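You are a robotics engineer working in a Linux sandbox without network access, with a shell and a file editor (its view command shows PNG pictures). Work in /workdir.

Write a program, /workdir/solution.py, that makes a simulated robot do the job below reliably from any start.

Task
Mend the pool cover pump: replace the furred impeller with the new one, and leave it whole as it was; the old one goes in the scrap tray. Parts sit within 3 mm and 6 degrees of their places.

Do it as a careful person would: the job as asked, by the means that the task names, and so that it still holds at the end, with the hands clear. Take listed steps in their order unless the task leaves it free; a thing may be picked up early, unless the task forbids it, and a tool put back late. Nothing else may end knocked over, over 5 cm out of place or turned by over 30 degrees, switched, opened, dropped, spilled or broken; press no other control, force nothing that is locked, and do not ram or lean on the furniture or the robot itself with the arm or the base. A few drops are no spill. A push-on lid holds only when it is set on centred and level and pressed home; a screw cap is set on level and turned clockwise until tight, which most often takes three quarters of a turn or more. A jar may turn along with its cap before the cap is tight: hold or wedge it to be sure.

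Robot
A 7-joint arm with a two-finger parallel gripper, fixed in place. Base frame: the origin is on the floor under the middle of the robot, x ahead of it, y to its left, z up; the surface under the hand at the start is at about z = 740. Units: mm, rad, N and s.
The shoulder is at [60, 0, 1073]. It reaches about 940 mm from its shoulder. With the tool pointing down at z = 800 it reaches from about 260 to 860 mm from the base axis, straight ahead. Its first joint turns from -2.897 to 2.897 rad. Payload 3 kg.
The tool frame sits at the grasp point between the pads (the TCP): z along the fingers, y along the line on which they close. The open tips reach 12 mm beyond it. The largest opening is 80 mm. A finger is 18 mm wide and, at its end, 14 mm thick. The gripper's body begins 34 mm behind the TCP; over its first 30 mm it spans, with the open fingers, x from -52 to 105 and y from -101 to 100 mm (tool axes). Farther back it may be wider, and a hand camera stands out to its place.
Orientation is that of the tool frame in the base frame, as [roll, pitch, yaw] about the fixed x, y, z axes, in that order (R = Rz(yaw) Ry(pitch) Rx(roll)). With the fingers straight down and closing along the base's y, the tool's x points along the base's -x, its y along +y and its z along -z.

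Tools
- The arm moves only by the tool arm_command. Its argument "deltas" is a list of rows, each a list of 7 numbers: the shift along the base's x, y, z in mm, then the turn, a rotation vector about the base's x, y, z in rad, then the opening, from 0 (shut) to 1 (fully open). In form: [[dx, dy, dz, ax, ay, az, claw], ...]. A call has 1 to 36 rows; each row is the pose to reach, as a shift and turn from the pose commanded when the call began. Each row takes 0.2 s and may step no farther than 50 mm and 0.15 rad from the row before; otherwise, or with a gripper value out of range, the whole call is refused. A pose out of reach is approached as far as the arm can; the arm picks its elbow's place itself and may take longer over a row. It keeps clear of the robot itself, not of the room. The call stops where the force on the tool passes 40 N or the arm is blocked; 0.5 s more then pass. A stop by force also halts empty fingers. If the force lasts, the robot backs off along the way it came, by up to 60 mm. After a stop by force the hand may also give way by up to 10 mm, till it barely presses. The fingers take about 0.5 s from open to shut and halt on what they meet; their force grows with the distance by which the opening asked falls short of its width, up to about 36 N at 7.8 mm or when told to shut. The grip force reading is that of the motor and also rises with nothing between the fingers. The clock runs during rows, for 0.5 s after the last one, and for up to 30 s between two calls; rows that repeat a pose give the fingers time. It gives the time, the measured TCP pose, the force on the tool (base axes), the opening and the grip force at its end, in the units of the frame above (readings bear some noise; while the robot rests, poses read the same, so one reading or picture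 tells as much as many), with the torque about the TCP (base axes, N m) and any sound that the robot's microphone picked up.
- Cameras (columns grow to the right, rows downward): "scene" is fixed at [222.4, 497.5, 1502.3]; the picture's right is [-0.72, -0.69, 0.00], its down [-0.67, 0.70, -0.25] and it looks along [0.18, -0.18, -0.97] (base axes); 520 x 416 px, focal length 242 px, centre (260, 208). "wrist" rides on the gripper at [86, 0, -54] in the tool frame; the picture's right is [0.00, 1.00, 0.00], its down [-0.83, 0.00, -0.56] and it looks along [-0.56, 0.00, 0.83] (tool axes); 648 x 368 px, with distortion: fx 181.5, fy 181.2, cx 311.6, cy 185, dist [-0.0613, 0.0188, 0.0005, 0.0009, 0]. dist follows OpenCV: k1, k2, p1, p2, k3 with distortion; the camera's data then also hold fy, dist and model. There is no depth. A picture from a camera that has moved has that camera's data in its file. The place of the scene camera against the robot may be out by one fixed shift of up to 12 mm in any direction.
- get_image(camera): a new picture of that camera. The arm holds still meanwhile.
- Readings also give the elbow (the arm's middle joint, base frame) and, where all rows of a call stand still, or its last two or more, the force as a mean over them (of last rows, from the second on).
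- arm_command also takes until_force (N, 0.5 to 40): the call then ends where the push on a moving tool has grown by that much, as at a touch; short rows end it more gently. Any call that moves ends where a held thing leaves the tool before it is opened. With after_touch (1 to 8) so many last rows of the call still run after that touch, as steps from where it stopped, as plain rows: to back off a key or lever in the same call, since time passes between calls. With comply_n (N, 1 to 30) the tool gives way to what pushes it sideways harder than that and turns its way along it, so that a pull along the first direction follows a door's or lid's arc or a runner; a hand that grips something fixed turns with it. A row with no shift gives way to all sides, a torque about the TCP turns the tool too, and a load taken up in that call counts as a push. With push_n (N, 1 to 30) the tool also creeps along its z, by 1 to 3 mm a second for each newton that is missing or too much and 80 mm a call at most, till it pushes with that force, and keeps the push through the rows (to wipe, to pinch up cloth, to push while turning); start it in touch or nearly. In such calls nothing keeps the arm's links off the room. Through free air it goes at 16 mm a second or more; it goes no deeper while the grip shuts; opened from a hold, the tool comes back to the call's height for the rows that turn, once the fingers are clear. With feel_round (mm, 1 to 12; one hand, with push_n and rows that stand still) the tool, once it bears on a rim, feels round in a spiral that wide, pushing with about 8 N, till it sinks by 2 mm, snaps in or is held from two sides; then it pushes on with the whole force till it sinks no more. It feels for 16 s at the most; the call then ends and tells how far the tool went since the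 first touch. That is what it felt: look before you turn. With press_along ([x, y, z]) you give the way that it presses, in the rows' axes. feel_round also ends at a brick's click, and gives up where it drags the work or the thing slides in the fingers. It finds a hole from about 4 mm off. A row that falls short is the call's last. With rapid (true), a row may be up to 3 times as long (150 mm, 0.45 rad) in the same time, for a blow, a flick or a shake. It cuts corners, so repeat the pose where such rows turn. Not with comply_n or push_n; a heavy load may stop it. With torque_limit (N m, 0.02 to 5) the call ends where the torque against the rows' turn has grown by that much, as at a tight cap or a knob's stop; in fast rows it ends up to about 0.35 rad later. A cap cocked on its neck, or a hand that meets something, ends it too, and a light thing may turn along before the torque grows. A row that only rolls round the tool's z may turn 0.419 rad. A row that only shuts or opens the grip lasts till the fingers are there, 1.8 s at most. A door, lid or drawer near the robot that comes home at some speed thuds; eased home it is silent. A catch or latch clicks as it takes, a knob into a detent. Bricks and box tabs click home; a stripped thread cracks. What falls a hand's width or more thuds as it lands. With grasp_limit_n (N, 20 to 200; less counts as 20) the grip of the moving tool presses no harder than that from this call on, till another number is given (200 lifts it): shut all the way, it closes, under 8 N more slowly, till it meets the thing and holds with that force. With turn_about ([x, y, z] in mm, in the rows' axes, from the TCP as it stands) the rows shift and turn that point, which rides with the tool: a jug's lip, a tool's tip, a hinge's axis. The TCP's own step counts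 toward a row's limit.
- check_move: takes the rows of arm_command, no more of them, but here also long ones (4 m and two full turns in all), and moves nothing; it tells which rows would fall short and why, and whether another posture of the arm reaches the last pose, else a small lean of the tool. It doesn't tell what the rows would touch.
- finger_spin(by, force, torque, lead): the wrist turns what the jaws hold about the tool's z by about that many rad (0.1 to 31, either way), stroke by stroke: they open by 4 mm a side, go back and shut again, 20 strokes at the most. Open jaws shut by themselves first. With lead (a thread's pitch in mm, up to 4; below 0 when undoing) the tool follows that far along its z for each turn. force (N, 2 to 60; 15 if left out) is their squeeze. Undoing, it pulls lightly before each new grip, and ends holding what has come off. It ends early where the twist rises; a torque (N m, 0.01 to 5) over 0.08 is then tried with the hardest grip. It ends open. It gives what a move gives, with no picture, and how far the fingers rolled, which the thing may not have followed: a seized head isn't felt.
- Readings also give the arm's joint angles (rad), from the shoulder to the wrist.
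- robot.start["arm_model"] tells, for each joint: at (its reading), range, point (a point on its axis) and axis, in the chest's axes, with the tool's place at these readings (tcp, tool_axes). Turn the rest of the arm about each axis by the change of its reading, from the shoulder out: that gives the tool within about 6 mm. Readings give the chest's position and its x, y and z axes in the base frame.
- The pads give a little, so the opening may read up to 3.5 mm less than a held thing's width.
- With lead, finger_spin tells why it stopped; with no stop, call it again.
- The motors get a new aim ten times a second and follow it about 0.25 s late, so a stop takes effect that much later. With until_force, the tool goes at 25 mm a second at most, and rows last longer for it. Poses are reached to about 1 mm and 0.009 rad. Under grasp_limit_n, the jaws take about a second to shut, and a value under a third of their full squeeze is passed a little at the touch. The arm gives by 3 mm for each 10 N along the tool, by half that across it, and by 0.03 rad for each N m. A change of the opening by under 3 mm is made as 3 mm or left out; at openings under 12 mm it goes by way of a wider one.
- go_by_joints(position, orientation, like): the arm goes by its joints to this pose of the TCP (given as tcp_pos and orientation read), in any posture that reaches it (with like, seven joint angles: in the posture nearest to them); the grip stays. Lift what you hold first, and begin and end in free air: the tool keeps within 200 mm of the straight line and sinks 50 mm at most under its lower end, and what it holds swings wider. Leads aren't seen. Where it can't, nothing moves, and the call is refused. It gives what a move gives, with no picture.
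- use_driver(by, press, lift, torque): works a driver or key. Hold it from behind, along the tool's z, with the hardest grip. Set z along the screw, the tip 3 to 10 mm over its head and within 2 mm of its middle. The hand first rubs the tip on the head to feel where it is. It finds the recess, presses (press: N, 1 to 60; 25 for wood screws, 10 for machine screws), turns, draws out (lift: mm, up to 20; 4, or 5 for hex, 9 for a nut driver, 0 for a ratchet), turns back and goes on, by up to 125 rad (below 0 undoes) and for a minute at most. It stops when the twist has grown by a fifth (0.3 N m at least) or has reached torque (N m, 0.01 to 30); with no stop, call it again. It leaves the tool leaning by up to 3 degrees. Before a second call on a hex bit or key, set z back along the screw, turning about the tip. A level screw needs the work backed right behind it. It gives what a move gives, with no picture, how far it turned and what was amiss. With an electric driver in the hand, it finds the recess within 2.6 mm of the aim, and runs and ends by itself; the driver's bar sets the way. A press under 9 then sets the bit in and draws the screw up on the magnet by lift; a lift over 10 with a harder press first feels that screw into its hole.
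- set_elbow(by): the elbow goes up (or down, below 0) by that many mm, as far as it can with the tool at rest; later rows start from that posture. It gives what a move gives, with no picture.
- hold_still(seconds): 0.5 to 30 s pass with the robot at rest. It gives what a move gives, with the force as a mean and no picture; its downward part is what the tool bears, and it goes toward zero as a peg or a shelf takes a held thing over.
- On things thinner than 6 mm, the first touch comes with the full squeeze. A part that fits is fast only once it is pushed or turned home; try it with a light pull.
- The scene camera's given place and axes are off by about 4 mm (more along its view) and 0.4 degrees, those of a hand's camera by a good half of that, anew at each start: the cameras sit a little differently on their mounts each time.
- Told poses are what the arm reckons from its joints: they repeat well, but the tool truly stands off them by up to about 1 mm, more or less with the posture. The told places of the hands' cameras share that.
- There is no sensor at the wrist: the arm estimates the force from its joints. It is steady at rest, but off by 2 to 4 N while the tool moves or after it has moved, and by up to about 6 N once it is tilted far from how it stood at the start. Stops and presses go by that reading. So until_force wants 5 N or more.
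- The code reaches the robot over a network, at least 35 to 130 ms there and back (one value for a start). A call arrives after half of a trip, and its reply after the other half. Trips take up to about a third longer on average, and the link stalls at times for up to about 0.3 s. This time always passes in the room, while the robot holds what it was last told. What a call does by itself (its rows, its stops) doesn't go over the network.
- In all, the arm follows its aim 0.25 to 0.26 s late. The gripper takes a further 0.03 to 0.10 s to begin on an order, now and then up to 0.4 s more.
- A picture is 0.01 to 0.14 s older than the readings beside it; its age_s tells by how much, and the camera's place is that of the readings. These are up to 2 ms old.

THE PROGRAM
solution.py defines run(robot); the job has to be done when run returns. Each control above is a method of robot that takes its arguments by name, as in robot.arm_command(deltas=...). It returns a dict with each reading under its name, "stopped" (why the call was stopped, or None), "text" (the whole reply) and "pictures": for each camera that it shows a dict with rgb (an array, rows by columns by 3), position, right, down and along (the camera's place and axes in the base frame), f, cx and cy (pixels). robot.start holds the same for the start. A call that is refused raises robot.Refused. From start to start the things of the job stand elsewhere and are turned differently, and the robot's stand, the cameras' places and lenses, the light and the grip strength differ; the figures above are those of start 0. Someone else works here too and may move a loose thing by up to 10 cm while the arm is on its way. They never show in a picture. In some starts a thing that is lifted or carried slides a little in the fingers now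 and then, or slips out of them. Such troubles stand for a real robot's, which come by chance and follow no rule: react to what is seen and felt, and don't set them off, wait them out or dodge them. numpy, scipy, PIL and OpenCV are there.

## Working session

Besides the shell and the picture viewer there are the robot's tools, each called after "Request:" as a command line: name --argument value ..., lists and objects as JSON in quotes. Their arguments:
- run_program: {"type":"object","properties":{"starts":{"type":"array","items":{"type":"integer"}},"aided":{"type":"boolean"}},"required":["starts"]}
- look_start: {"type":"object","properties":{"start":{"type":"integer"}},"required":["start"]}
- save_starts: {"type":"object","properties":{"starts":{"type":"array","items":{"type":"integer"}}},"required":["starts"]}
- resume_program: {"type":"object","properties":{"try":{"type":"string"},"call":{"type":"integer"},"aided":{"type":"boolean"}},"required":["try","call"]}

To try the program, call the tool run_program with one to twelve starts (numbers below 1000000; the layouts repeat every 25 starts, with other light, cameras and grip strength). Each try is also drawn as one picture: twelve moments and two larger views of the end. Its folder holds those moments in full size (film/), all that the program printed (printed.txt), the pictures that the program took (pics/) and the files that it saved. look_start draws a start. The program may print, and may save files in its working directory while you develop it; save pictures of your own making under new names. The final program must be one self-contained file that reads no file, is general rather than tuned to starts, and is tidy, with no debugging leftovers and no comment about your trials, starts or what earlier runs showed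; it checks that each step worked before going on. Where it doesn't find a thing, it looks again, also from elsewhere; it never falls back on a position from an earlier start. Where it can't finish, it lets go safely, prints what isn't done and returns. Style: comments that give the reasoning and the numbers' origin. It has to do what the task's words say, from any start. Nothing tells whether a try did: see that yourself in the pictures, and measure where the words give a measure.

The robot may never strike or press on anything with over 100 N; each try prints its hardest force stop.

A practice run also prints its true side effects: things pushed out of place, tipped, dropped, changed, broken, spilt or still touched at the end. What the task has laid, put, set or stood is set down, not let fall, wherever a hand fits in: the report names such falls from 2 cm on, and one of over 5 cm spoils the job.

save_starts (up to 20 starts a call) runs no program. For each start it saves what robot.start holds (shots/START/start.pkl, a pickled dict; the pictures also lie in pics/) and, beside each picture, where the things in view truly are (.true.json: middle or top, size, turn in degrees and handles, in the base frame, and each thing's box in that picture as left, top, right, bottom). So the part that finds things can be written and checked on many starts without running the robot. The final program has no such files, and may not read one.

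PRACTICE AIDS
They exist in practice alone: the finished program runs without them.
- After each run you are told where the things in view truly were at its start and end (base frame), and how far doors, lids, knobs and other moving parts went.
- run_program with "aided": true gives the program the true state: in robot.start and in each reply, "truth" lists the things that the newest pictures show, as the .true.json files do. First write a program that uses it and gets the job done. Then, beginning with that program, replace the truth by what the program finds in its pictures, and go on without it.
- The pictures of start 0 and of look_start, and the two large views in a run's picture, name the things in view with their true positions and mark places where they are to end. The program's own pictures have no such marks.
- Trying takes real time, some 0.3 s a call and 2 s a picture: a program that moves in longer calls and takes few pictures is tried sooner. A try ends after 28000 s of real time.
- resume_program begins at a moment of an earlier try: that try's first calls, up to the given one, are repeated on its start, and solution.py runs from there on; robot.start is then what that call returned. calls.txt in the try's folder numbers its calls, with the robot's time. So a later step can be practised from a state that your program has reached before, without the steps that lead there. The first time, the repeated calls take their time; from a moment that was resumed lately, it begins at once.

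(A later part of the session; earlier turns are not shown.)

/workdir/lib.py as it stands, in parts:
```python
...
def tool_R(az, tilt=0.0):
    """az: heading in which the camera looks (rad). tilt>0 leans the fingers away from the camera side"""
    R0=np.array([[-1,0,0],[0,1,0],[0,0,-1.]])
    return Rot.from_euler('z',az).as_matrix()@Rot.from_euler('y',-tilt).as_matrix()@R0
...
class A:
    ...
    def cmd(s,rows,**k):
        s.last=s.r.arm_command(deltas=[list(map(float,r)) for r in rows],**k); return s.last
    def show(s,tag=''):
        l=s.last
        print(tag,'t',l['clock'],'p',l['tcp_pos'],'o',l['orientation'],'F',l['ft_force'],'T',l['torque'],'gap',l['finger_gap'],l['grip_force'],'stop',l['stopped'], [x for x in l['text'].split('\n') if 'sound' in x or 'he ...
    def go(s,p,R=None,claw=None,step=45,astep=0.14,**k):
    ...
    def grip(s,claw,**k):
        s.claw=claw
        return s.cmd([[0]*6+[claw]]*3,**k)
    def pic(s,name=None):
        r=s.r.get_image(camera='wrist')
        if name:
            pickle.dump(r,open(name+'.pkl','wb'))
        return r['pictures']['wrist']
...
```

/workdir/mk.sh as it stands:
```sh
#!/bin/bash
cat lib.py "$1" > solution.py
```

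Request:
run_program --starts '[0]' --aided true

```text
start 0: the program ran to its end; ended at 24 s after 24 calls; force stops 0; side effects: none; picture: runs/004_start0/film.png
truly, at the start (base frame, mm): pool cover pump middle [449.0, 645.0, 787.0], turned 11.0 degrees; new impeller middle [276.0, 437.0, 770.0], turned -153.0 degrees; filter foam middle [440.0, 644.0, 874.0], turned 11.0 degrees; pump chamber middle [440.0, 644.0, 858.0], turned 11.0 degrees; strainer cage middle [440.0, 644.0, 871.0], turned 11.0 degrees; scrap top [240.0, 750.0, 744.0], turned -45.0 degrees; impeller holder middle [537.0, 439.0, 756.0], turned -45.0 degrees
truly, at the end (base frame, mm): pool cover pump middle [449.0, 645.0, 787.0], turned 11.0 degrees; new impeller middle [276.0, 437.0, 770.0], turned -153.0 degrees; filter foam middle [440.0, 644.0, 874.0], turned 11.0 degrees; pump chamber middle [440.0, 644.0, 858.0], turned 11.0 degrees; strainer cage middle [440.0, 644.0, 871.0], turned 11.0 degrees; scrap top [240.0, 750.0, 744.0], turned -45.0 degrees; impeller holder middle [537.0, 439.0, 756.0], turned -45.0 degrees; leaflet middle [583.0, 866.0, 873.0], turned -38.0 degrees; scrap tray middle [240.0, 750.0, 752.0], turned -45.0 degrees
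] o [3.14, -0.004, -2.355] F [-0.2, -0.5, 0.2] T [0.08, 0.21, -0.14] gap 80.1 0.0 stop None []
clock: 2.0
tcp_pos: [400.2, 400.1, 1099.8]
orientation: [3.14, -0.004, -2.355]
ft_force: [-0.2, -0.5, 0.2]
torque: [0.08, 0.21, -0.14]
finger_gap: 80.1
grip_force: 0.0
joint angles: [0.695, -0.087, 0.166, 2.094, 0.019, 1.136, 0.065]
elbow: [92.1, 45.1, 1394.8]
joints allow a turn about the tool's z of: [1.92, -3.665]
chest position: [-0.1, -0.1, 1072.9]
chest axes: [[1.0, 0.0001, 0.0001], [-0.0001, 1.0, 0.0], [-0.0001, 0.0, 1.0]]
dict_keys(['stopped', 'text', 'clock', 'tcp_pos', 'orientation', 'ft_force', 'torque', 'finger_gap', 'grip_force', 'joint angles', 'elbow', "joints allow a turn about the tool's z of", 'chest position', 'chest axes', 'truth', 'pictures'])
 t 3.7 p [499.6, 559.3, 1081.4] o [-3.136, 0.438, -2.356] F [1.0, -0.8, 0.0] T [0.09, 0.1, -0.08] gap 80.1 0.0 stop None []
 t 4.7 p [560.4, 620.1, 1079.1] o [3.136, 0.437, -2.36] F [0.5, -1.0, 0.2] T [0.17, 0.01, -0.05] gap 80.1 0.0 stop None []
 t 6.6 p [399.4, 450.2, 1099.7] o [-3.14, 0.009, -2.349] F [1.6, -1.8, 0.6] T [0.3, 0.27, 0.09] gap 80.1 0.0 stop None []
 t 8.1 p [400.5, 590.5, 950.8] o [3.141, -0.01, -2.189] F [0.3, 0.3, 0.4] T [0.03, -0.01, -0.18] gap 80.1 0.2 stop None []
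 t 9.2 p [439.4, 643.7, 949.3] o [-3.141, -0.004, -2.18] F [-0.1, -0.7, 0.2] T [0.08, 0.01, -0.18] gap 80.1 0.1 stop None []
 t 10.6 p [371.0, 544.7, 950.1] o [3.142, 0.007, -2.182] F [1.2, 0.0, 0.5] T [0.15, 0.1, -0.09] gap 80.1 0.0 stop None []
 t 11.9 p [384.7, 565.8, 860.2] o [3.14, 0.349, -2.185] F [-0.1, -1.1, -0.4] T [0.12, 0.05, -0.1] gap 80.1 0.0 stop None []
 t 13.2 p [369.9, 544.4, 949.4] o [3.138, 0.0, -2.178] F [-0.3, -0.3, 0.3] T [0.02, 0.04, -0.23] gap 80.1 0.1 stop None []
 t 15.3 p [276.3, 436.9, 949.9] o [3.14, 0.0, -2.178] F [-0.8, 0.0, 0.7] T [-0.04, 0.12, -0.05] gap 80.1 0.0 stop None []
 t 16.6 p [275.2, 437.8, 831.0] o [-3.141, 0.004, -2.189] F [0.4, 0.7, 1.3] T [-0.14, 0.12, -0.06] gap 80.1 0.2 stop None []
 t 18.1 p [250.1, 400.7, 789.7] o [-3.138, 0.347, -2.178] F [-0.2, -1.6, 0.1] T [0.11, -0.07, 0.07] gap 80.1 0.1 stop None []
 t 20.4 p [250.4, 399.2, 899.7] o [3.14, 0.0, -2.182] F [1.0, -0.1, -0.3] T [0.03, 0.23, -0.19] gap 80.1 0.1 stop None []
 t 22.7 p [537.9, 438.4, 899.7] o [-3.138, -0.003, -2.442] F [-0.7, -1.0, -0.4] T [-0.06, -0.04, -0.07] gap 80.1 0.0 stop None []
 t 23.7 p [536.1, 439.9, 820.6] o [3.136, 0.0, -2.44] F [1.0, 1.3, 0.5] T [-0.14, 0.12, -0.12] gap 80.1 0.0 stop None []
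```

```bash
cd /workdir; ls -R runs/004_start0; cat > mont.py <<'E'
import sys,pickle,cv2,numpy as np,glob
# mont.py out scale cols files...
out,sc,cols=sys.argv[1],float(sys.argv[2]),int(sys.argv[3])
ims=[]
for f in sys.argv[4:]:
    crop=None
    if '@' in f: f,c=f.split('@'); crop=list(map(int,c.split(',')))
    if f.endswith('.pkl'):
        d=pickle.load(open(f,'rb')); im=(d['pictures']['wrist'] if 'pictures' in d else d)['rgb'][:,:,::-1]
    else: im=cv2.imread(f)
    if crop: im=im[crop[1]:crop[3],crop[0]:crop[2]]
    ims.append(cv2.resize(im,None,fx=sc,fy=sc,interpolation=cv2.INTER_CUBIC))
h=max(i.shape[0] for i in ims);w=max(i.shape[1] for i in ims)
ims=[cv2.copyMakeBorder(i,0,h-i.shape[0],0,w-i.shape[1],cv2.BORDER_CONSTANT) for i in ims]
while len(ims)%cols: ims.append(ims[0]*0)
cv2.imwrite(out,np.vstack([np.hstack(ims[i:i+cols]) for i in range(0,len(ims),cols)]))
E
R=runs/004_start0; python3 mont.py pics/m.png 1.2 2 $R/a[0-5].pkl
```

```text
runs/004_start0:
a0.pkl
a1.pkl
a2.pkl
a3.pkl
a4.pkl
a5.pkl
a6.pkl
a7.pkl
a8.pkl
calls.txt
film
film.png
pics
printed.txt
solution.py

runs/004_start0/film:
00_0s.png
01_0s.png
02_7s.png
03_7s.png
04_12s.png
05_12s.png
06_18s.png
07_18s.png
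08_24s.png
09_24s.png
10_24s.png
11_24s.png

runs/004_start0/pics:
000_scene.json
000_scene.png
000_wrist.json
000_wrist.png
002_wrist.json
002_wrist.png
004_wrist.json
004_wrist.png
006_wrist.json
006_wrist.png
010_wrist.json
010_wrist.png
012_wrist.json
012_wrist.png
016_wrist.json
016_wrist.png
020_wrist.json
020_wrist.png
023_wrist.json
023_wrist.png
028_wrist.json
028_wrist.png
```

View /workdir/pics/m.png

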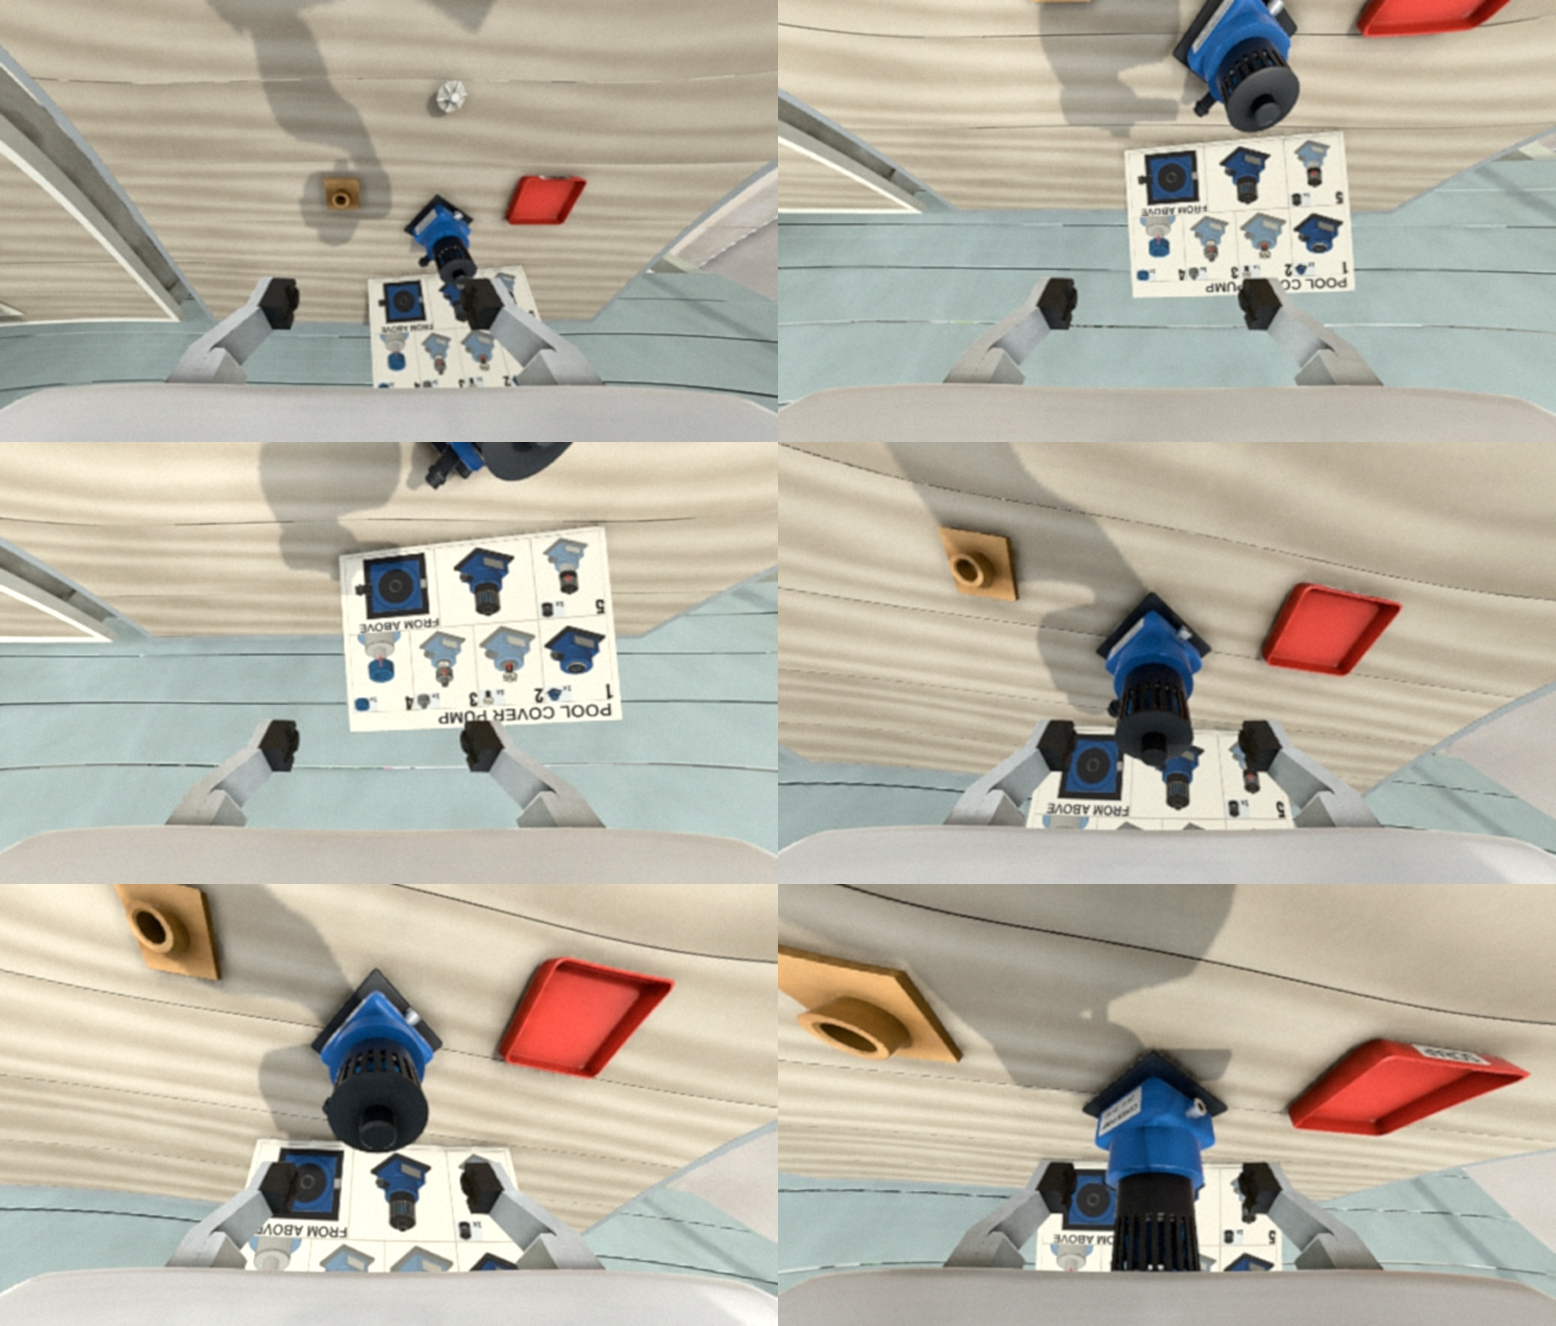

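```bash
cd /workdir; R=runs/004_start0; python3 mont.py pics/m.png 3 2 $R/a2.pkl@270,60,530,250 $R/a6.pkl@190,80,450,270 $R/a7.pkl@190,120,450,310 $R/a8.pkl@190,100,450,290; python3 -c "
import cv2;im=cv2.imread('pics/m.png');cv2.imwrite('pics/m.png',im[::-1,::-1])"
```

```text
(no output)
```

View /workdir/pics/m.png

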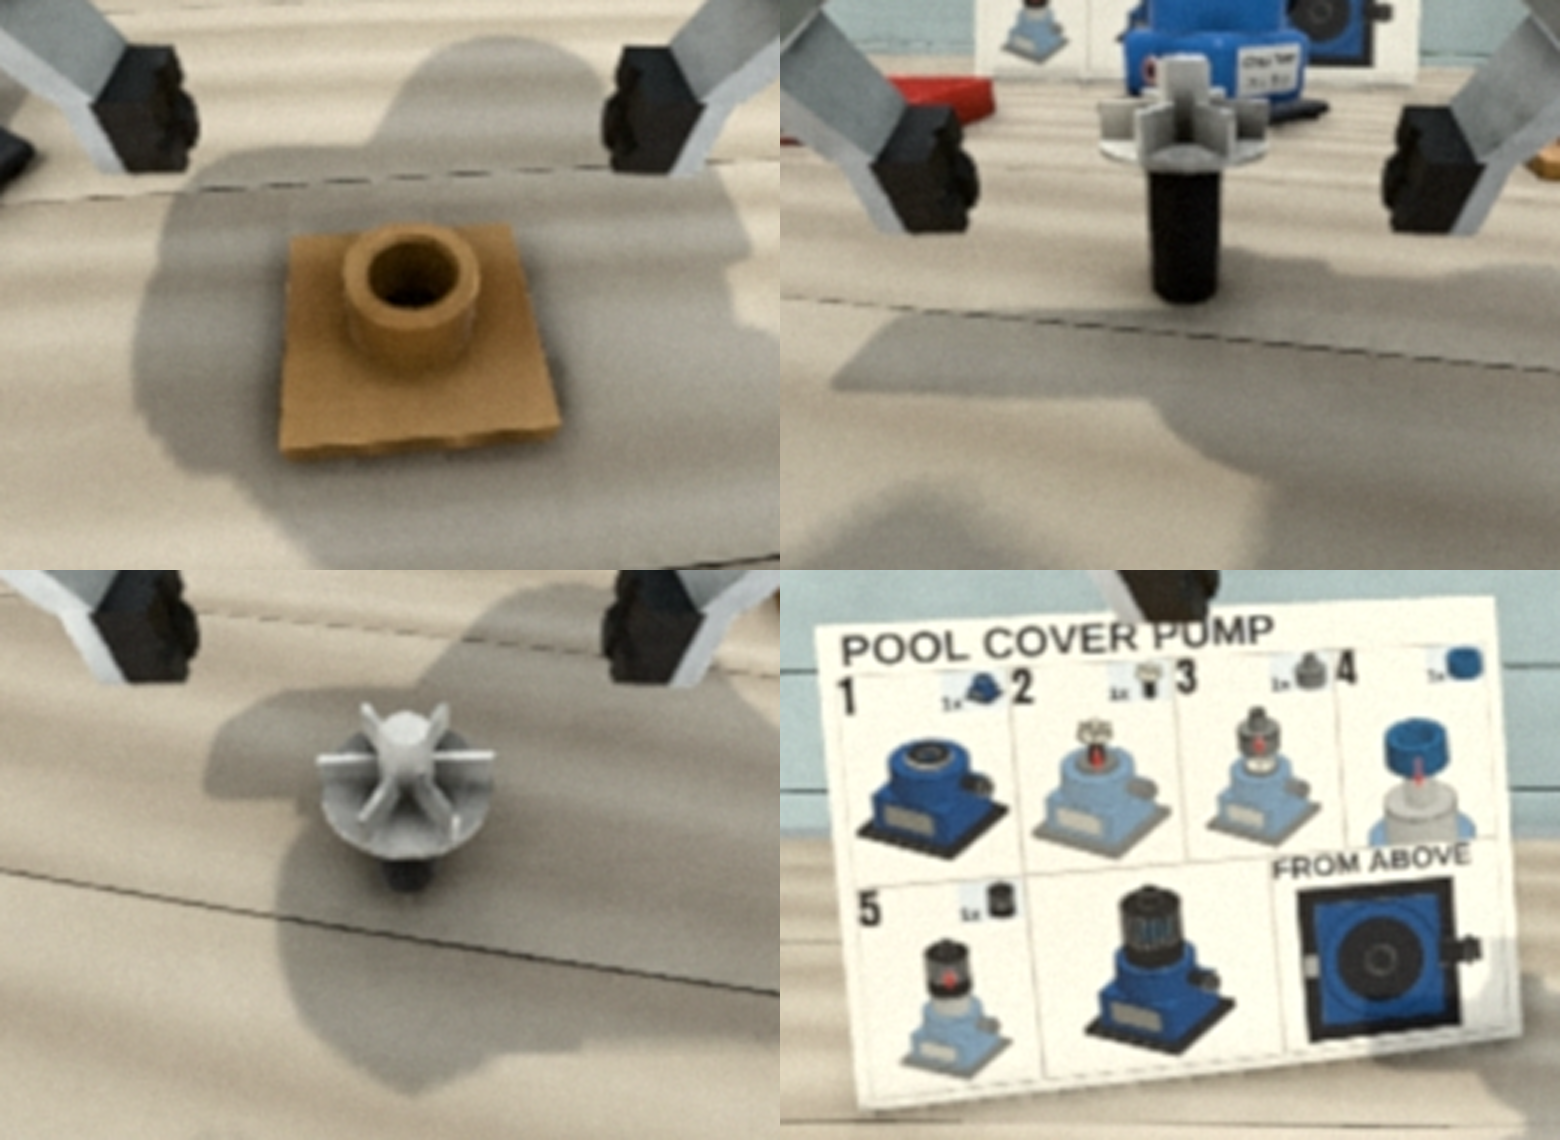

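View /workdir/runs/004_start0/film.png

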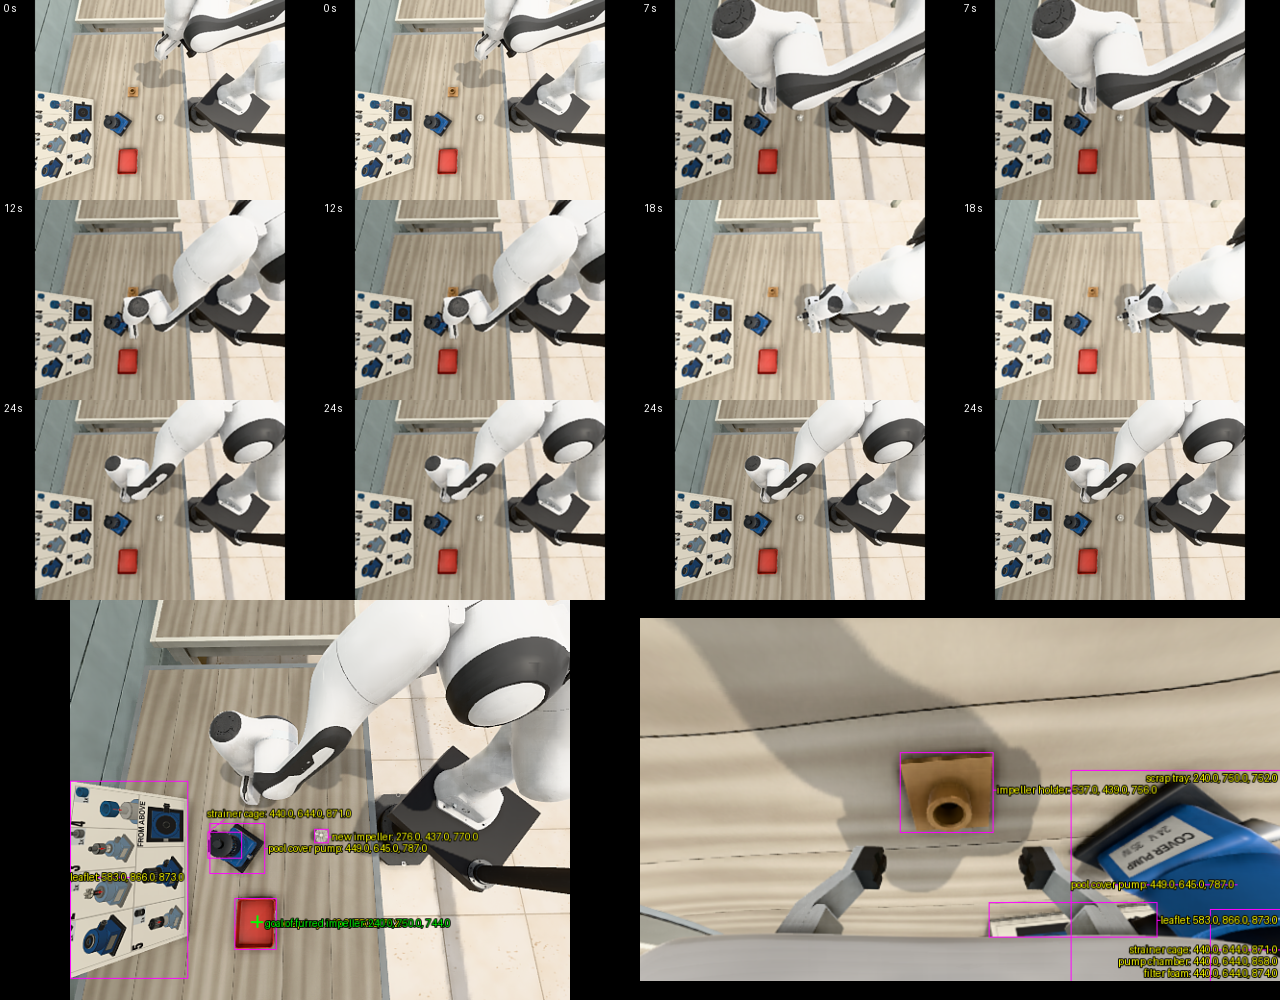

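```bash
cd /workdir; cat > e2.py <<'E'
def tr(a):
    for t in a.last.get('truth',[]): print('   ',{k:v for k,v in t.items() if k!='box'})
def run(robot):
    a=A(robot)
    r=np.radians
    az=r(55)
    a.go([400,450,1100],tool_R(r(45)));a.show()
    a.go([520,740,1060],tool_R(r(52),r(25)));a.show()
    a.pic('a0')
    a.go([440,644,1060],tool_R(az));a.show()
    a.go([440,644,960],tool_R(az));a.show()
    a.go([440,644,925],tool_R(az));a.show()
    a.pic('a1')
    a.go([440,644,888],tool_R(az),step=15);a.show()
    a.pic('a2')
    a.grip(0.0);a.show('grip')
    for i in range(8):
        a.cmd([[0,0,2,0,0,0,0]]);a.show('pull')
    a.pic('a3');tr(a)
    a.go([440,644,990],tool_R(az),step=15);a.show()
    a.pic('a4');tr(a)
E
./mk.sh e2.py
```

```text
(no output)
```

Request:
run_program --starts '[0]' --aided true

```text
start 0: the program ran to its end; ended at 19 s after 21 calls; force stops 0; side effects: cp cage is still touched; picture: runs/005_start0/film.png
truly, at the start (base frame, mm): pool cover pump middle [449.0, 645.0, 787.0], turned 11.0 degrees; new impeller middle [276.0, 437.0, 770.0], turned -153.0 degrees; filter foam middle [440.0, 644.0, 874.0], turned 11.0 degrees; pump chamber middle [440.0, 644.0, 858.0], turned 11.0 degrees; strainer cage middle [440.0, 644.0, 871.0], turned 11.0 degrees; scrap top [240.0, 750.0, 744.0], turned -45.0 degrees; impeller holder middle [537.0, 439.0, 756.0], turned -45.0 degrees
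truly, at the end (base frame, mm): pool cover pump middle [449.0, 645.0, 787.0], turned 11.0 degrees; new impeller middle [276.0, 437.0, 770.0], turned -153.0 degrees; filter foam middle [440.0, 644.0, 874.0], turned 11.0 degrees; pump chamber middle [440.0, 644.0, 858.0], turned 11.0 degrees; strainer cage middle [440.0, 644.0, 974.0], turned 11.0 degrees; scrap top [240.0, 750.0, 744.0], turned -45.0 degrees; leaflet middle [583.0, 866.0, 873.0], turned -38.0 degrees; impeller holder middle [537.0, 439.0, 756.0], turned -45.0 degrees; scrap tray middle [240.0, 750.0, 752.0], turned -45.0 degrees
.0, 835.0]}
    {'name': 'new impeller', 'centre': [276.0, 437.0, 770.0], 'size': [41.0, 41.0, 61.0], 'yaw': -153.0, 'tilt': 0, 'foot_top_z': [740.0, 801.0]}
    {'name': 'filter foam', 'centre': [440.0, 644.0, 874.0], 'size': [48.0, 48.0, 25.0], 'yaw': 11.0, 'tilt': 0, 'foot_top_z': [861.0, 886.0]}
    {'name': 'pump chamber', 'centre': [440.0, 644.0, 858.0], 'size': [56.0, 56.0, 60.0], 'yaw': 11.0, 'tilt': 0, 'foot_top_z': [828.0, 888.0]}
    {'name': 'strainer cage', 'centre': [441.0, 644.0, 887.0], 'size': [63.0, 63.0, 85.0], 'yaw': 11.0, 'tilt': 0, 'foot_top_z': [844.0, 929.0]}
    {'name': 'scrap', 'top': [240.0, 750.0, 744.0], 'size': [124.0, 104.0], 'yaw': -45.0}
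    {'name': 'leaflet', 'centre': [583.0, 866.0, 873.0], 'size': [420.0, 193.0, 265.0], 'yaw': -38.0, 'tilt': 0, 'foot_top_z': [740.0, 1005.0]}
    {'name': 'impeller holder', 'centre': [537.0, 439.0, 756.0], 'size': [70.0, 70.0, 32.0], 'yaw': -45.0, 'tilt': 0, 'foot_top_z': [740.0, 772.0]}
    {'name': 'scrap tray', 'centre': [240.0, 750.0, 752.0], 'size': [130.0, 110.0, 25.0], 'yaw': -45.0, 'tilt': 0, 'foot_top_z': [740.0, 765.0]}
 t 18.7 p [440.0, 644.2, 989.9] o [3.141, -0.003, -2.178] F [-0.6, 0.4, -1.2] T [-0.27, 0.03, -0.03] gap 65.5 35.9 stop None []
    {'name': 'pool cover pump', 'centre': [449.0, 645.0, 787.0], 'size': [134.0, 116.0, 95.0], 'yaw': 11.0, 'tilt': 0, 'foot_top_z': [740.0, 835.0]}
    {'name': 'new impeller', 'centre': [276.0, 437.0, 770.0], 'size': [41.0, 41.0, 61.0], 'yaw': -153.0, 'tilt': 0, 'foot_top_z': [740.0, 801.0]}
    {'name': 'filter foam', 'centre': [440.0, 644.0, 874.0], 'size': [48.0, 48.0, 25.0], 'yaw': 11.0, 'tilt': 0, 'foot_top_z': [861.0, 886.0]}
    {'name': 'pump chamber', 'centre': [440.0, 644.0, 858.0], 'size': [56.0, 56.0, 60.0], 'yaw': 11.0, 'tilt': 0, 'foot_top_z': [828.0, 888.0]}
    {'name': 'strainer cage', 'centre': [440.0, 644.0, 973.0], 'size': [63.0, 63.0, 85.0], 'yaw': 11.0, 'tilt': 0, 'foot_top_z': [931.0, 1016.0]}
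    {'name': 'scrap', 'top': [240.0, 750.0, 744.0], 'size': [124.0, 104.0], 'yaw': -45.0}
    {'name': 'leaflet', 'centre': [583.0, 866.0, 873.0], 'size': [420.0, 193.0, 265.0], 'yaw': -38.0, 'tilt': 0, 'foot_top_z': [740.0, 1005.0]}
    {'name': 'impeller holder', 'centre': [537.0, 439.0, 756.0], 'size': [70.0, 70.0, 32.0], 'yaw': -45.0, 'tilt': 0, 'foot_top_z': [740.0, 772.0]}
    {'name': 'scrap tray', 'centre': [240.0, 750.0, 752.0], 'size': [130.0, 110.0, 25.0], 'yaw': -45.0, 'tilt': 0, 'foot_top_z': [740.0, 765.0]}
```

```bash
cd /workdir; R=runs/005_start0; grep -v name $R/printed.txt; cat $R/calls.txt | cut -c1-150| tail -8; sed -i 's/^h=max/import os\nif os.environ.get("FLIP","1")=="1": ims=[i[::-1,::-1] for i in ims]\nh=max/' mont.py; python3 mont.py pics/m.png 2 2 $R/a0.pkl@120,0,510,330 $R/a1.pkl@120,0,510,330 $R/a2.pkl@120,0,510,330 $R/a4.pkl@120,0,510,330
```

```text
 t 1.9 p [400.0, 450.2, 1100.1] o [3.14, 0.0, -2.353] F [0.6, -0.2, -0.2] T [0.01, 0.25, -0.13] gap 80.1 0.0 stop None []
 t 4.4 p [519.7, 739.6, 1059.9] o [-3.14, 0.434, -2.236] F [0.3, -0.7, -1.5] T [0.07, 0.3, -0.07] gap 80.1 0.0 stop None []
 t 5.8 p [439.9, 643.2, 1061.0] o [3.14, 0.009, -2.185] F [-0.4, -0.5, 0.3] T [0.25, 0.08, -0.21] gap 80.1 0.0 stop None []
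 t 7.0 p [440.4, 645.0, 959.6] o [3.14, -0.004, -2.177] F [0.3, 0.1, -1.1] T [0.06, 0.32, -0.17] gap 80.1 0.1 stop None []
 t 7.8 p [439.9, 644.2, 925.0] o [3.14, -0.001, -2.187] F [0.8, 0.5, 0.5] T [-0.13, 0.12, 0.02] gap 80.1 0.0 stop None []
 t 9.1 p [440.4, 643.7, 887.3] o [3.141, -0.002, -2.178] F [0.3, -0.3, 0.7] T [-0.03, 0.13, -0.05] gap 80.1 0.1 stop None []
grip t 10.5 p [440.2, 643.6, 887.1] o [3.141, -0.003, -2.178] F [0.1, -0.2, 0.7] T [-0.02, 0.12, -0.05] gap 65.5 36.2 stop None []
pull t 11.3 p [440.2, 643.6, 887.1] o [3.141, -0.003, -2.178] F [0.5, 0.4, -3.6] T [0.05, 0.09, -0.05] gap 65.5 36.0 stop None []
pull t 12.1 p [440.2, 643.6, 887.1] o [3.141, -0.003, -2.178] F [0.5, 0.5, -9.0] T [0.05, 0.09, -0.05] gap 65.5 36.1 stop None []
pull t 13.0 p [440.2, 643.6, 893.7] o [3.141, -0.002, -2.178] F [0.1, 0.2, -0.6] T [-0.05, 0.09, -0.16] gap 65.5 36.0 stop None ['heard: pop']
pull t 13.8 p [440.4, 643.5, 895.9] o [3.141, -0.003, -2.178] F [0.3, 0.0, -0.7] T [-0.03, 0.04, -0.16] gap 65.5 35.9 stop None []
pull t 14.5 p [440.3, 643.7, 897.8] o [3.141, -0.003, -2.178] F [-0.2, -0.1, -0.6] T [-0.07, 0.02, -0.17] gap 65.5 35.7 stop None []
pull t 15.3 p [440.5, 643.6, 899.6] o [3.141, -0.003, -2.178] F [0.1, 0.0, -1.0] T [0.01, 0.07, -0.18] gap 65.5 35.6 stop None []
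pull t 16.1 p [440.3, 643.7, 901.5] o [3.141, -0.003, -2.178] F [-0.1, 0.0, -1.3] T [-0.01, -0.02, -0.21] gap 65.5 35.7 stop None []
pull t 16.9 p [440.3, 643.7, 903.1] o [3.141, -0.003, -2.178] F [0.1, 0.6, -1.6] T [0.0, 0.02, -0.15] gap 65.5 35.9 stop None []
 t 18.7 p [440.0, 644.2, 989.9] o [3.141, -0.003, -2.178] F [-0.6, 0.4, -1.2] T [-0.27, 0.03, -0.03] gap 65.5 35.9 stop None []
14 13.8 s arm_command
15 14.5 s arm_command
16 15.3 s arm_command
17 16.1 s arm_command
18 16.9 s arm_command
19 16.9 s get_image
20 18.7 s arm_command
21 18.8 s get_image
```

View /workdir/pics/m.png

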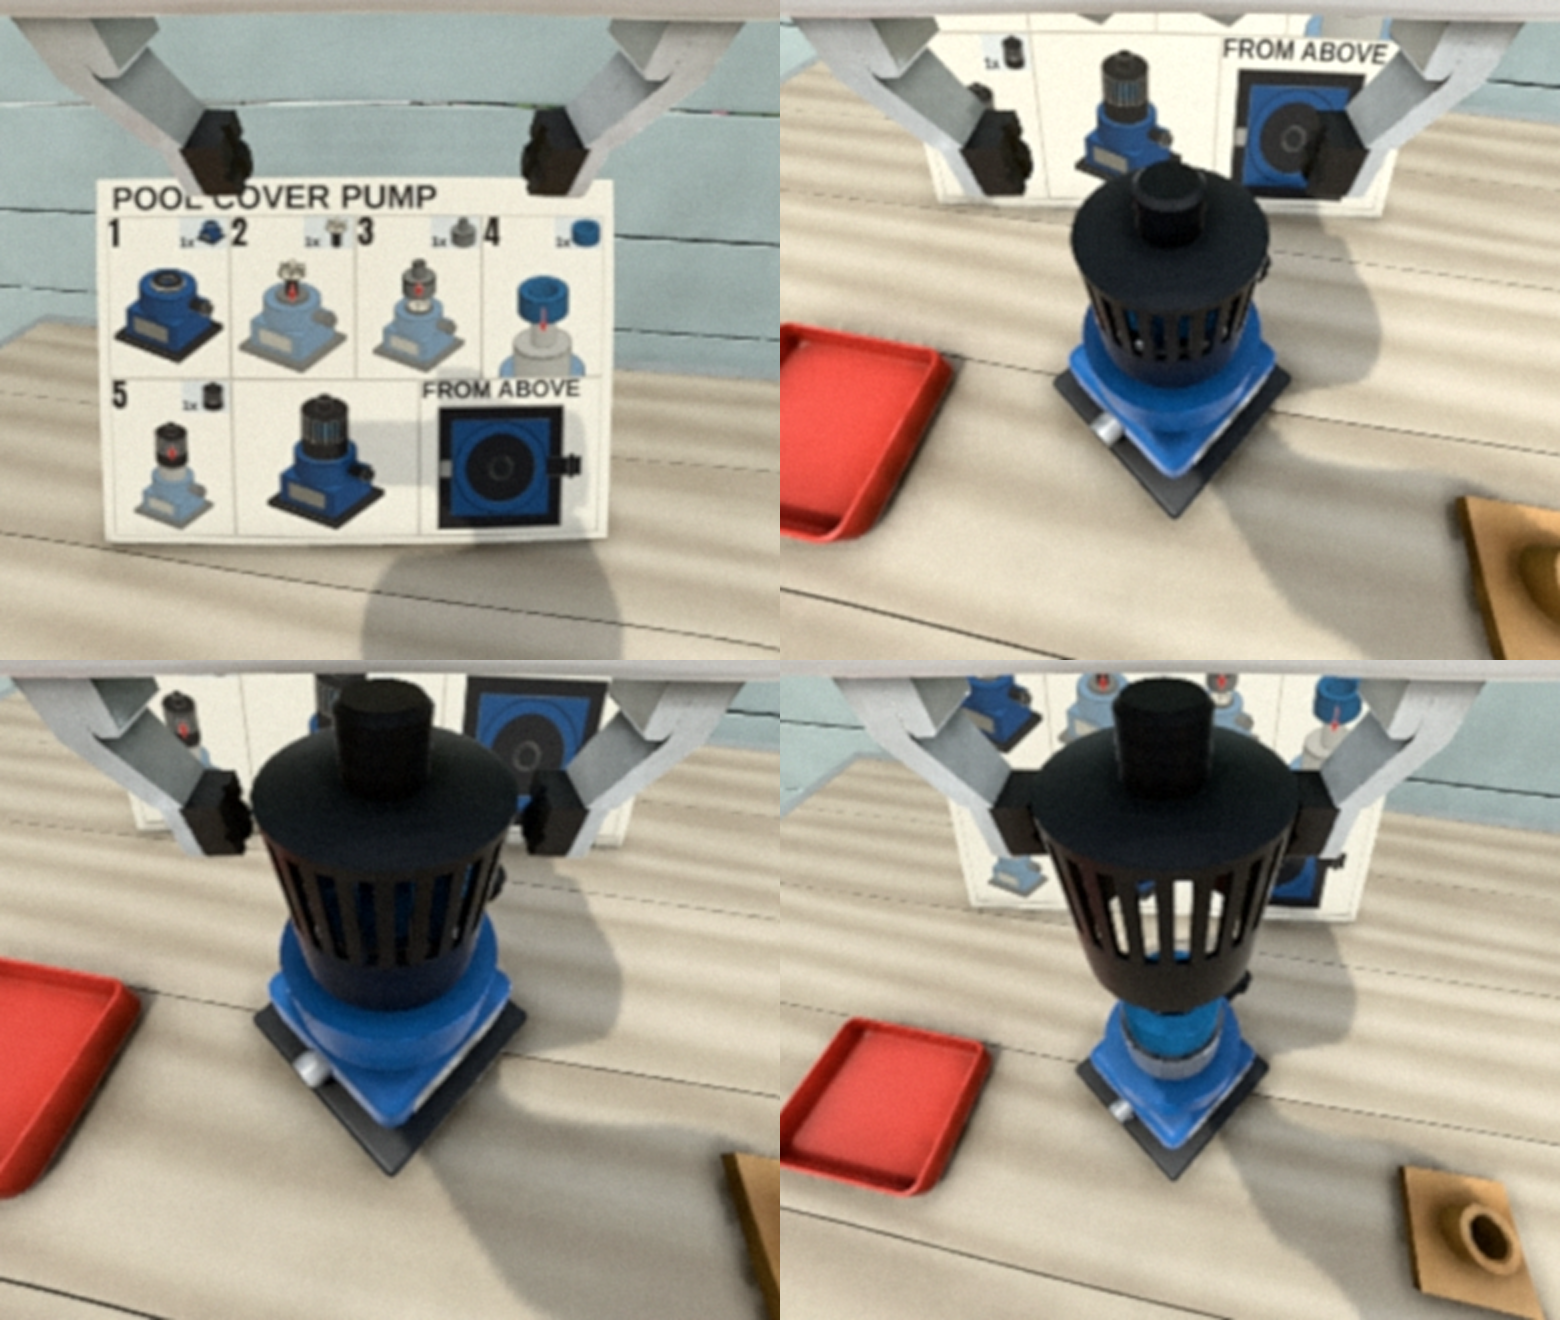

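```bash
cd /workdir; cat >> lib.py <<'E'
def tr(a,*names):
    for t in a.last.get('truth',[]):
        if not names or any(n in t['name'] for n in names): print('   ',t['name'],t.get('centre',t.get('top')),t['size'],t['yaw'],t.get('tilt'),t.get('foot_top_z'))
E
cat > e3.py <<'E'
def run(robot):
    a=A(robot)
    r=np.radians
    az=r(55)
    a.go([560,570,990],tool_R(az),step=25);a.show()
    a.go([560,570,808],tool_R(az),step=25);a.show()
    a.go([560,570,790],tool_R(az),step=2,until_force=6);a.show()
    a.grip(1.0);a.show()
    a.go([560,570,950],tool_R(az),step=25);a.show()
    a.go([440,644,950],tool_R(az));a.show()
    a.go([440,644,915],tool_R(az));a.show()
    a.pic('a0');tr(a,'cage','foam','chamber','furred')
    a.go([400,587,915],tool_R(az));a.show()
    a.go([400,587,870],tool_R(az,r(20)));a.show()
    a.pic('a1')
    a.go([400,587,925],tool_R(az));a.show()
    a.go([440,644,925],tool_R(az));a.show()
    a.go([440,644,878],tool_R(az),step=15);a.show()
    a.pic('a2')
    for c in (0.65,0.6,0.55,0.5):
        a.grip(c);a.show('grip')
    a.pic('a3')
    for i in range(8):
        a.cmd([[0,0,2,0,0,0,0.5]]);a.show('pull')
    a.pic('a4');tr(a,'cage','foam','chamber','furred')
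    a.go([440,644,950],tool_R(az),step=15);a.show()
    a.pic('a5');tr(a,'cage','foam','chamber','furred')
E
./mk.sh e3.py
```

```text
(no output)
```

Request:
resume_program --try "runs/005_start0" --call 21 --aided true

```text
start 0: the program ran to its end; ended at 49 s after 31 calls; force stops 0; side effects: cp foam is still touched; picture: runs/006_start0/film.png
truly, at the start (base frame, mm): pool cover pump middle [449.0, 645.0, 787.0], turned 11.0 degrees; new impeller middle [276.0, 437.0, 770.0], turned -153.0 degrees; filter foam middle [440.0, 644.0, 874.0], turned 11.0 degrees; pump chamber middle [440.0, 644.0, 858.0], turned 11.0 degrees; strainer cage middle [440.0, 644.0, 871.0], turned 11.0 degrees; scrap top [240.0, 750.0, 744.0], turned -45.0 degrees; impeller holder middle [537.0, 439.0, 756.0], turned -45.0 degrees
truly, at the end (base frame, mm): pool cover pump middle [449.0, 645.0, 787.0], turned 11.0 degrees; new impeller middle [276.0, 437.0, 770.0], turned -153.0 degrees; filter foam middle [440.0, 644.0, 946.0], turned 11.0 degrees; pump chamber middle [440.0, 644.0, 930.0], turned 11.0 degrees; strainer cage middle [560.0, 570.0, 782.0], turned 10.0 degrees; furred impeller middle [440.0, 644.0, 825.0], turned 11.0 degrees; scrap top [240.0, 750.0, 744.0], turned -45.0 degrees; leaflet middle [583.0, 866.0, 873.0], turned -38.0 degrees; scrap tray middle [240.0, 750.0, 752.0], turned -45.0 degrees; impeller holder middle [537.0, 439.0, 756.0], turned -45.0 degrees
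, -0.2, 0.5] T [0.03, 0.23, -0.16] gap 79.4 0.1 stop None []
 t 35.2 p [439.4, 644.5, 925.4] o [3.138, -0.005, -2.178] F [1.5, 0.0, 0.0] T [0.07, 0.22, -0.16] gap 79.4 0.2 stop None []
 t 36.6 p [440.2, 643.8, 878.1] o [-3.136, -0.001, -2.187] F [0.6, 0.1, 1.8] T [0.08, 0.03, -0.17] gap 79.4 0.1 stop None []
grip t 38.0 p [440.3, 643.7, 877.9] o [-3.136, -0.001, -2.187] F [0.7, 0.0, 1.5] T [0.09, 0.05, -0.16] gap 51.4 0.1 stop None []
grip t 39.2 p [440.3, 643.7, 877.9] o [-3.136, -0.001, -2.187] F [0.9, 0.0, 1.4] T [0.09, 0.05, -0.17] gap 50.0 8.7 stop None []
grip t 40.4 p [440.3, 643.7, 877.9] o [-3.136, -0.001, -2.187] F [0.5, 0.3, 1.7] T [0.05, 0.03, -0.16] gap 50.0 25.3 stop None []
grip t 41.6 p [440.3, 643.7, 877.9] o [-3.136, -0.001, -2.187] F [0.8, 0.2, 1.5] T [0.07, 0.06, -0.17] gap 50.0 35.7 stop None []
pull t 42.4 p [440.3, 643.7, 877.9] o [-3.136, -0.001, -2.187] F [0.9, 0.8, -2.8] T [0.13, 0.02, -0.16] gap 50.0 35.8 stop None []
pull t 43.2 p [440.3, 644.0, 882.3] o [-3.136, -0.001, -2.187] F [1.6, -1.3, -0.9] T [0.23, -0.02, -0.25] gap 50.0 36.0 stop None ['heard: pop']
pull t 44.0 p [440.6, 644.0, 884.1] o [-3.136, -0.001, -2.187] F [1.7, -0.3, -0.7] T [0.08, 0.11, -0.22] gap 50.0 36.2 stop None []
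pull t 44.7 p [440.6, 644.1, 886.0] o [-3.136, -0.001, -2.187] F [1.4, -1.1, -0.5] T [0.14, 0.1, -0.17] gap 50.0 36.1 stop None []
pull t 45.5 p [440.5, 644.1, 887.5] o [-3.136, -0.001, -2.187] F [0.8, -0.3, 0.0] T [-0.03, -0.01, -0.18] gap 50.0 36.3 stop None []
pull t 46.3 p [440.5, 644.1, 889.8] o [-3.136, -0.001, -2.187] F [0.5, -0.3, 0.0] T [0.07, -0.04, -0.19] gap 50.0 35.9 stop None []
pull t 47.1 p [440.4, 643.9, 891.8] o [-3.136, -0.001, -2.187] F [0.7, -0.2, -0.1] T [0.06, 0.03, -0.19] gap 50.0 36.0 stop None []
pull t 47.9 p [440.5, 643.7, 894.1] o [-3.136, -0.001, -2.187] F [1.1, 0.2, 0.4] T [0.07, 0.15, -0.18] gap 50.0 36.2 stop None []
    filter foam [441.0, 644.0, 890.0] [48.0, 48.0, 25.0] 11.0 0 [877.0, 902.0]
    pump chamber [441.0, 644.0, 874.0] [56.0, 56.0, 60.0] 11.0 0 [844.0, 904.0]
    strainer cage [560.0, 570.0, 782.0] [63.0, 63.0, 85.0] 10.0 0 [740.0, 825.0]
 t 49.3 p [439.7, 644.4, 949.9] o [-3.136, 0.0, -2.178] F [0.0, -0.7, -0.3] T [-0.06, 0.08, -0.23] gap 50.0 35.7 stop None []
    filter foam [440.0, 644.0, 946.0] [48.0, 48.0, 25.0] 11.0 0 [933.0, 958.0]
    pump chamber [440.0, 644.0, 930.0] [56.0, 56.0, 60.0] 11.0 0 [900.0, 960.0]
    strainer cage [560.0, 570.0, 782.0] [63.0, 63.0, 85.0] 10.0 0 [740.0, 825.0]
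```

```bash
cd /workdir; R=runs/006_start0; head -12 $R/printed.txt; cat $R/calls.txt | cut -c1-150| tail -28 | tr '\n' ';'; python3 mont.py pics/m.png 2 2 $R/a0.pkl@120,0,510,330 $R/a1.pkl@120,0,510,330 $R/a3.pkl@120,0,510,330 $R/a5.pkl@120,0,510,330
```

```text
 t 20.6 p [559.7, 569.5, 989.3] o [-3.14, 0.002, -2.183] F [-0.5, 0.3, -1.3] T [-0.13, 0.03, -0.19] gap 65.5 36.2 stop None []
 t 22.9 p [559.7, 569.7, 808.4] o [-3.138, 0.004, -2.185] F [-0.6, -0.7, -0.7] T [-0.04, -0.09, -0.12] gap 65.5 36.0 stop None []
 t 25.1 p [560.0, 570.2, 799.2] o [-3.14, 0.0, -2.185] F [0.5, 0.9, 0.3] T [-0.02, -0.03, -0.04] gap 65.5 35.7 stop stopped in row 8: the force on the tool changed by as much as was asked; the commanded pose now lies on the row's line, as far along as the tool got []
 t 26.5 p [560.0, 570.2, 799.2] o [-3.14, 0.0, -2.185] F [0.7, 0.5, -0.1] T [0.0, -0.03, -0.03] gap 79.4 0.1 stop None []
 t 28.4 p [559.9, 569.6, 950.1] o [-3.141, 0.0, -2.185] F [-0.4, 1.4, -1.3] T [0.0, 0.07, -0.15] gap 79.4 0.0 stop None []
 t 29.8 p [440.7, 643.8, 949.7] o [-3.138, -0.002, -2.18] F [0.9, -0.1, 0.7] T [-0.04, 0.06, -0.05] gap 79.4 0.1 stop None []
 t 30.6 p [439.7, 644.9, 915.5] o [3.135, 0.004, -2.178] F [1.0, -0.3, 0.9] T [-0.1, 0.13, -0.19] gap 79.4 0.0 stop None []
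    filter foam [440.0, 644.0, 874.0] [48.0, 48.0, 25.0] 11.0 0 [861.0, 886.0]
    pump chamber [440.0, 644.0, 858.0] [56.0, 56.0, 60.0] 11.0 0 [828.0, 888.0]
    strainer cage [560.0, 570.0, 782.0] [63.0, 63.0, 85.0] 10.0 0 [740.0, 825.0]
 t 31.8 p [400.3, 586.2, 914.5] o [-3.14, -0.002, -2.178] F [1.5, -0.7, 1.0] T [0.09, 0.26, -0.23] gap 79.4 0.1 stop None []
 t 33.0 p [399.1, 587.5, 870.4] o [3.138, 0.347, -2.189] F [-0.1, -1.6, 0.0] T [0.12, -0.02, 0.05] gap 79.4 0.1 stop None []
25 26.5 s arm_command;26 28.4 s arm_command;27 29.8 s arm_command;28 30.6 s arm_command;29 30.7 s get_image;30 31.8 s arm_command;31 33.0 s arm_command;32 33.0 s get_image;33 34.2 s arm_command;34 35.2 s arm_command;35 36.6 s arm_command;36 36.6 s get_image;37 38.0 s arm_command;38 39.2 s arm_command;39 40.4 s arm_command;40 41.6 s arm_command;41 41.6 s get_image;42 42.4 s arm_command;43 43.2 s arm_command;44 44.0 s arm_command;45 44.7 s arm_command;46 45.5 s arm_command;47 46.3 s arm_command;48 47.1 s arm_command;49 47.9 s arm_command;50 47.9 s get_image;51 49.3 s arm_command;52 49.4 s get_image;
```

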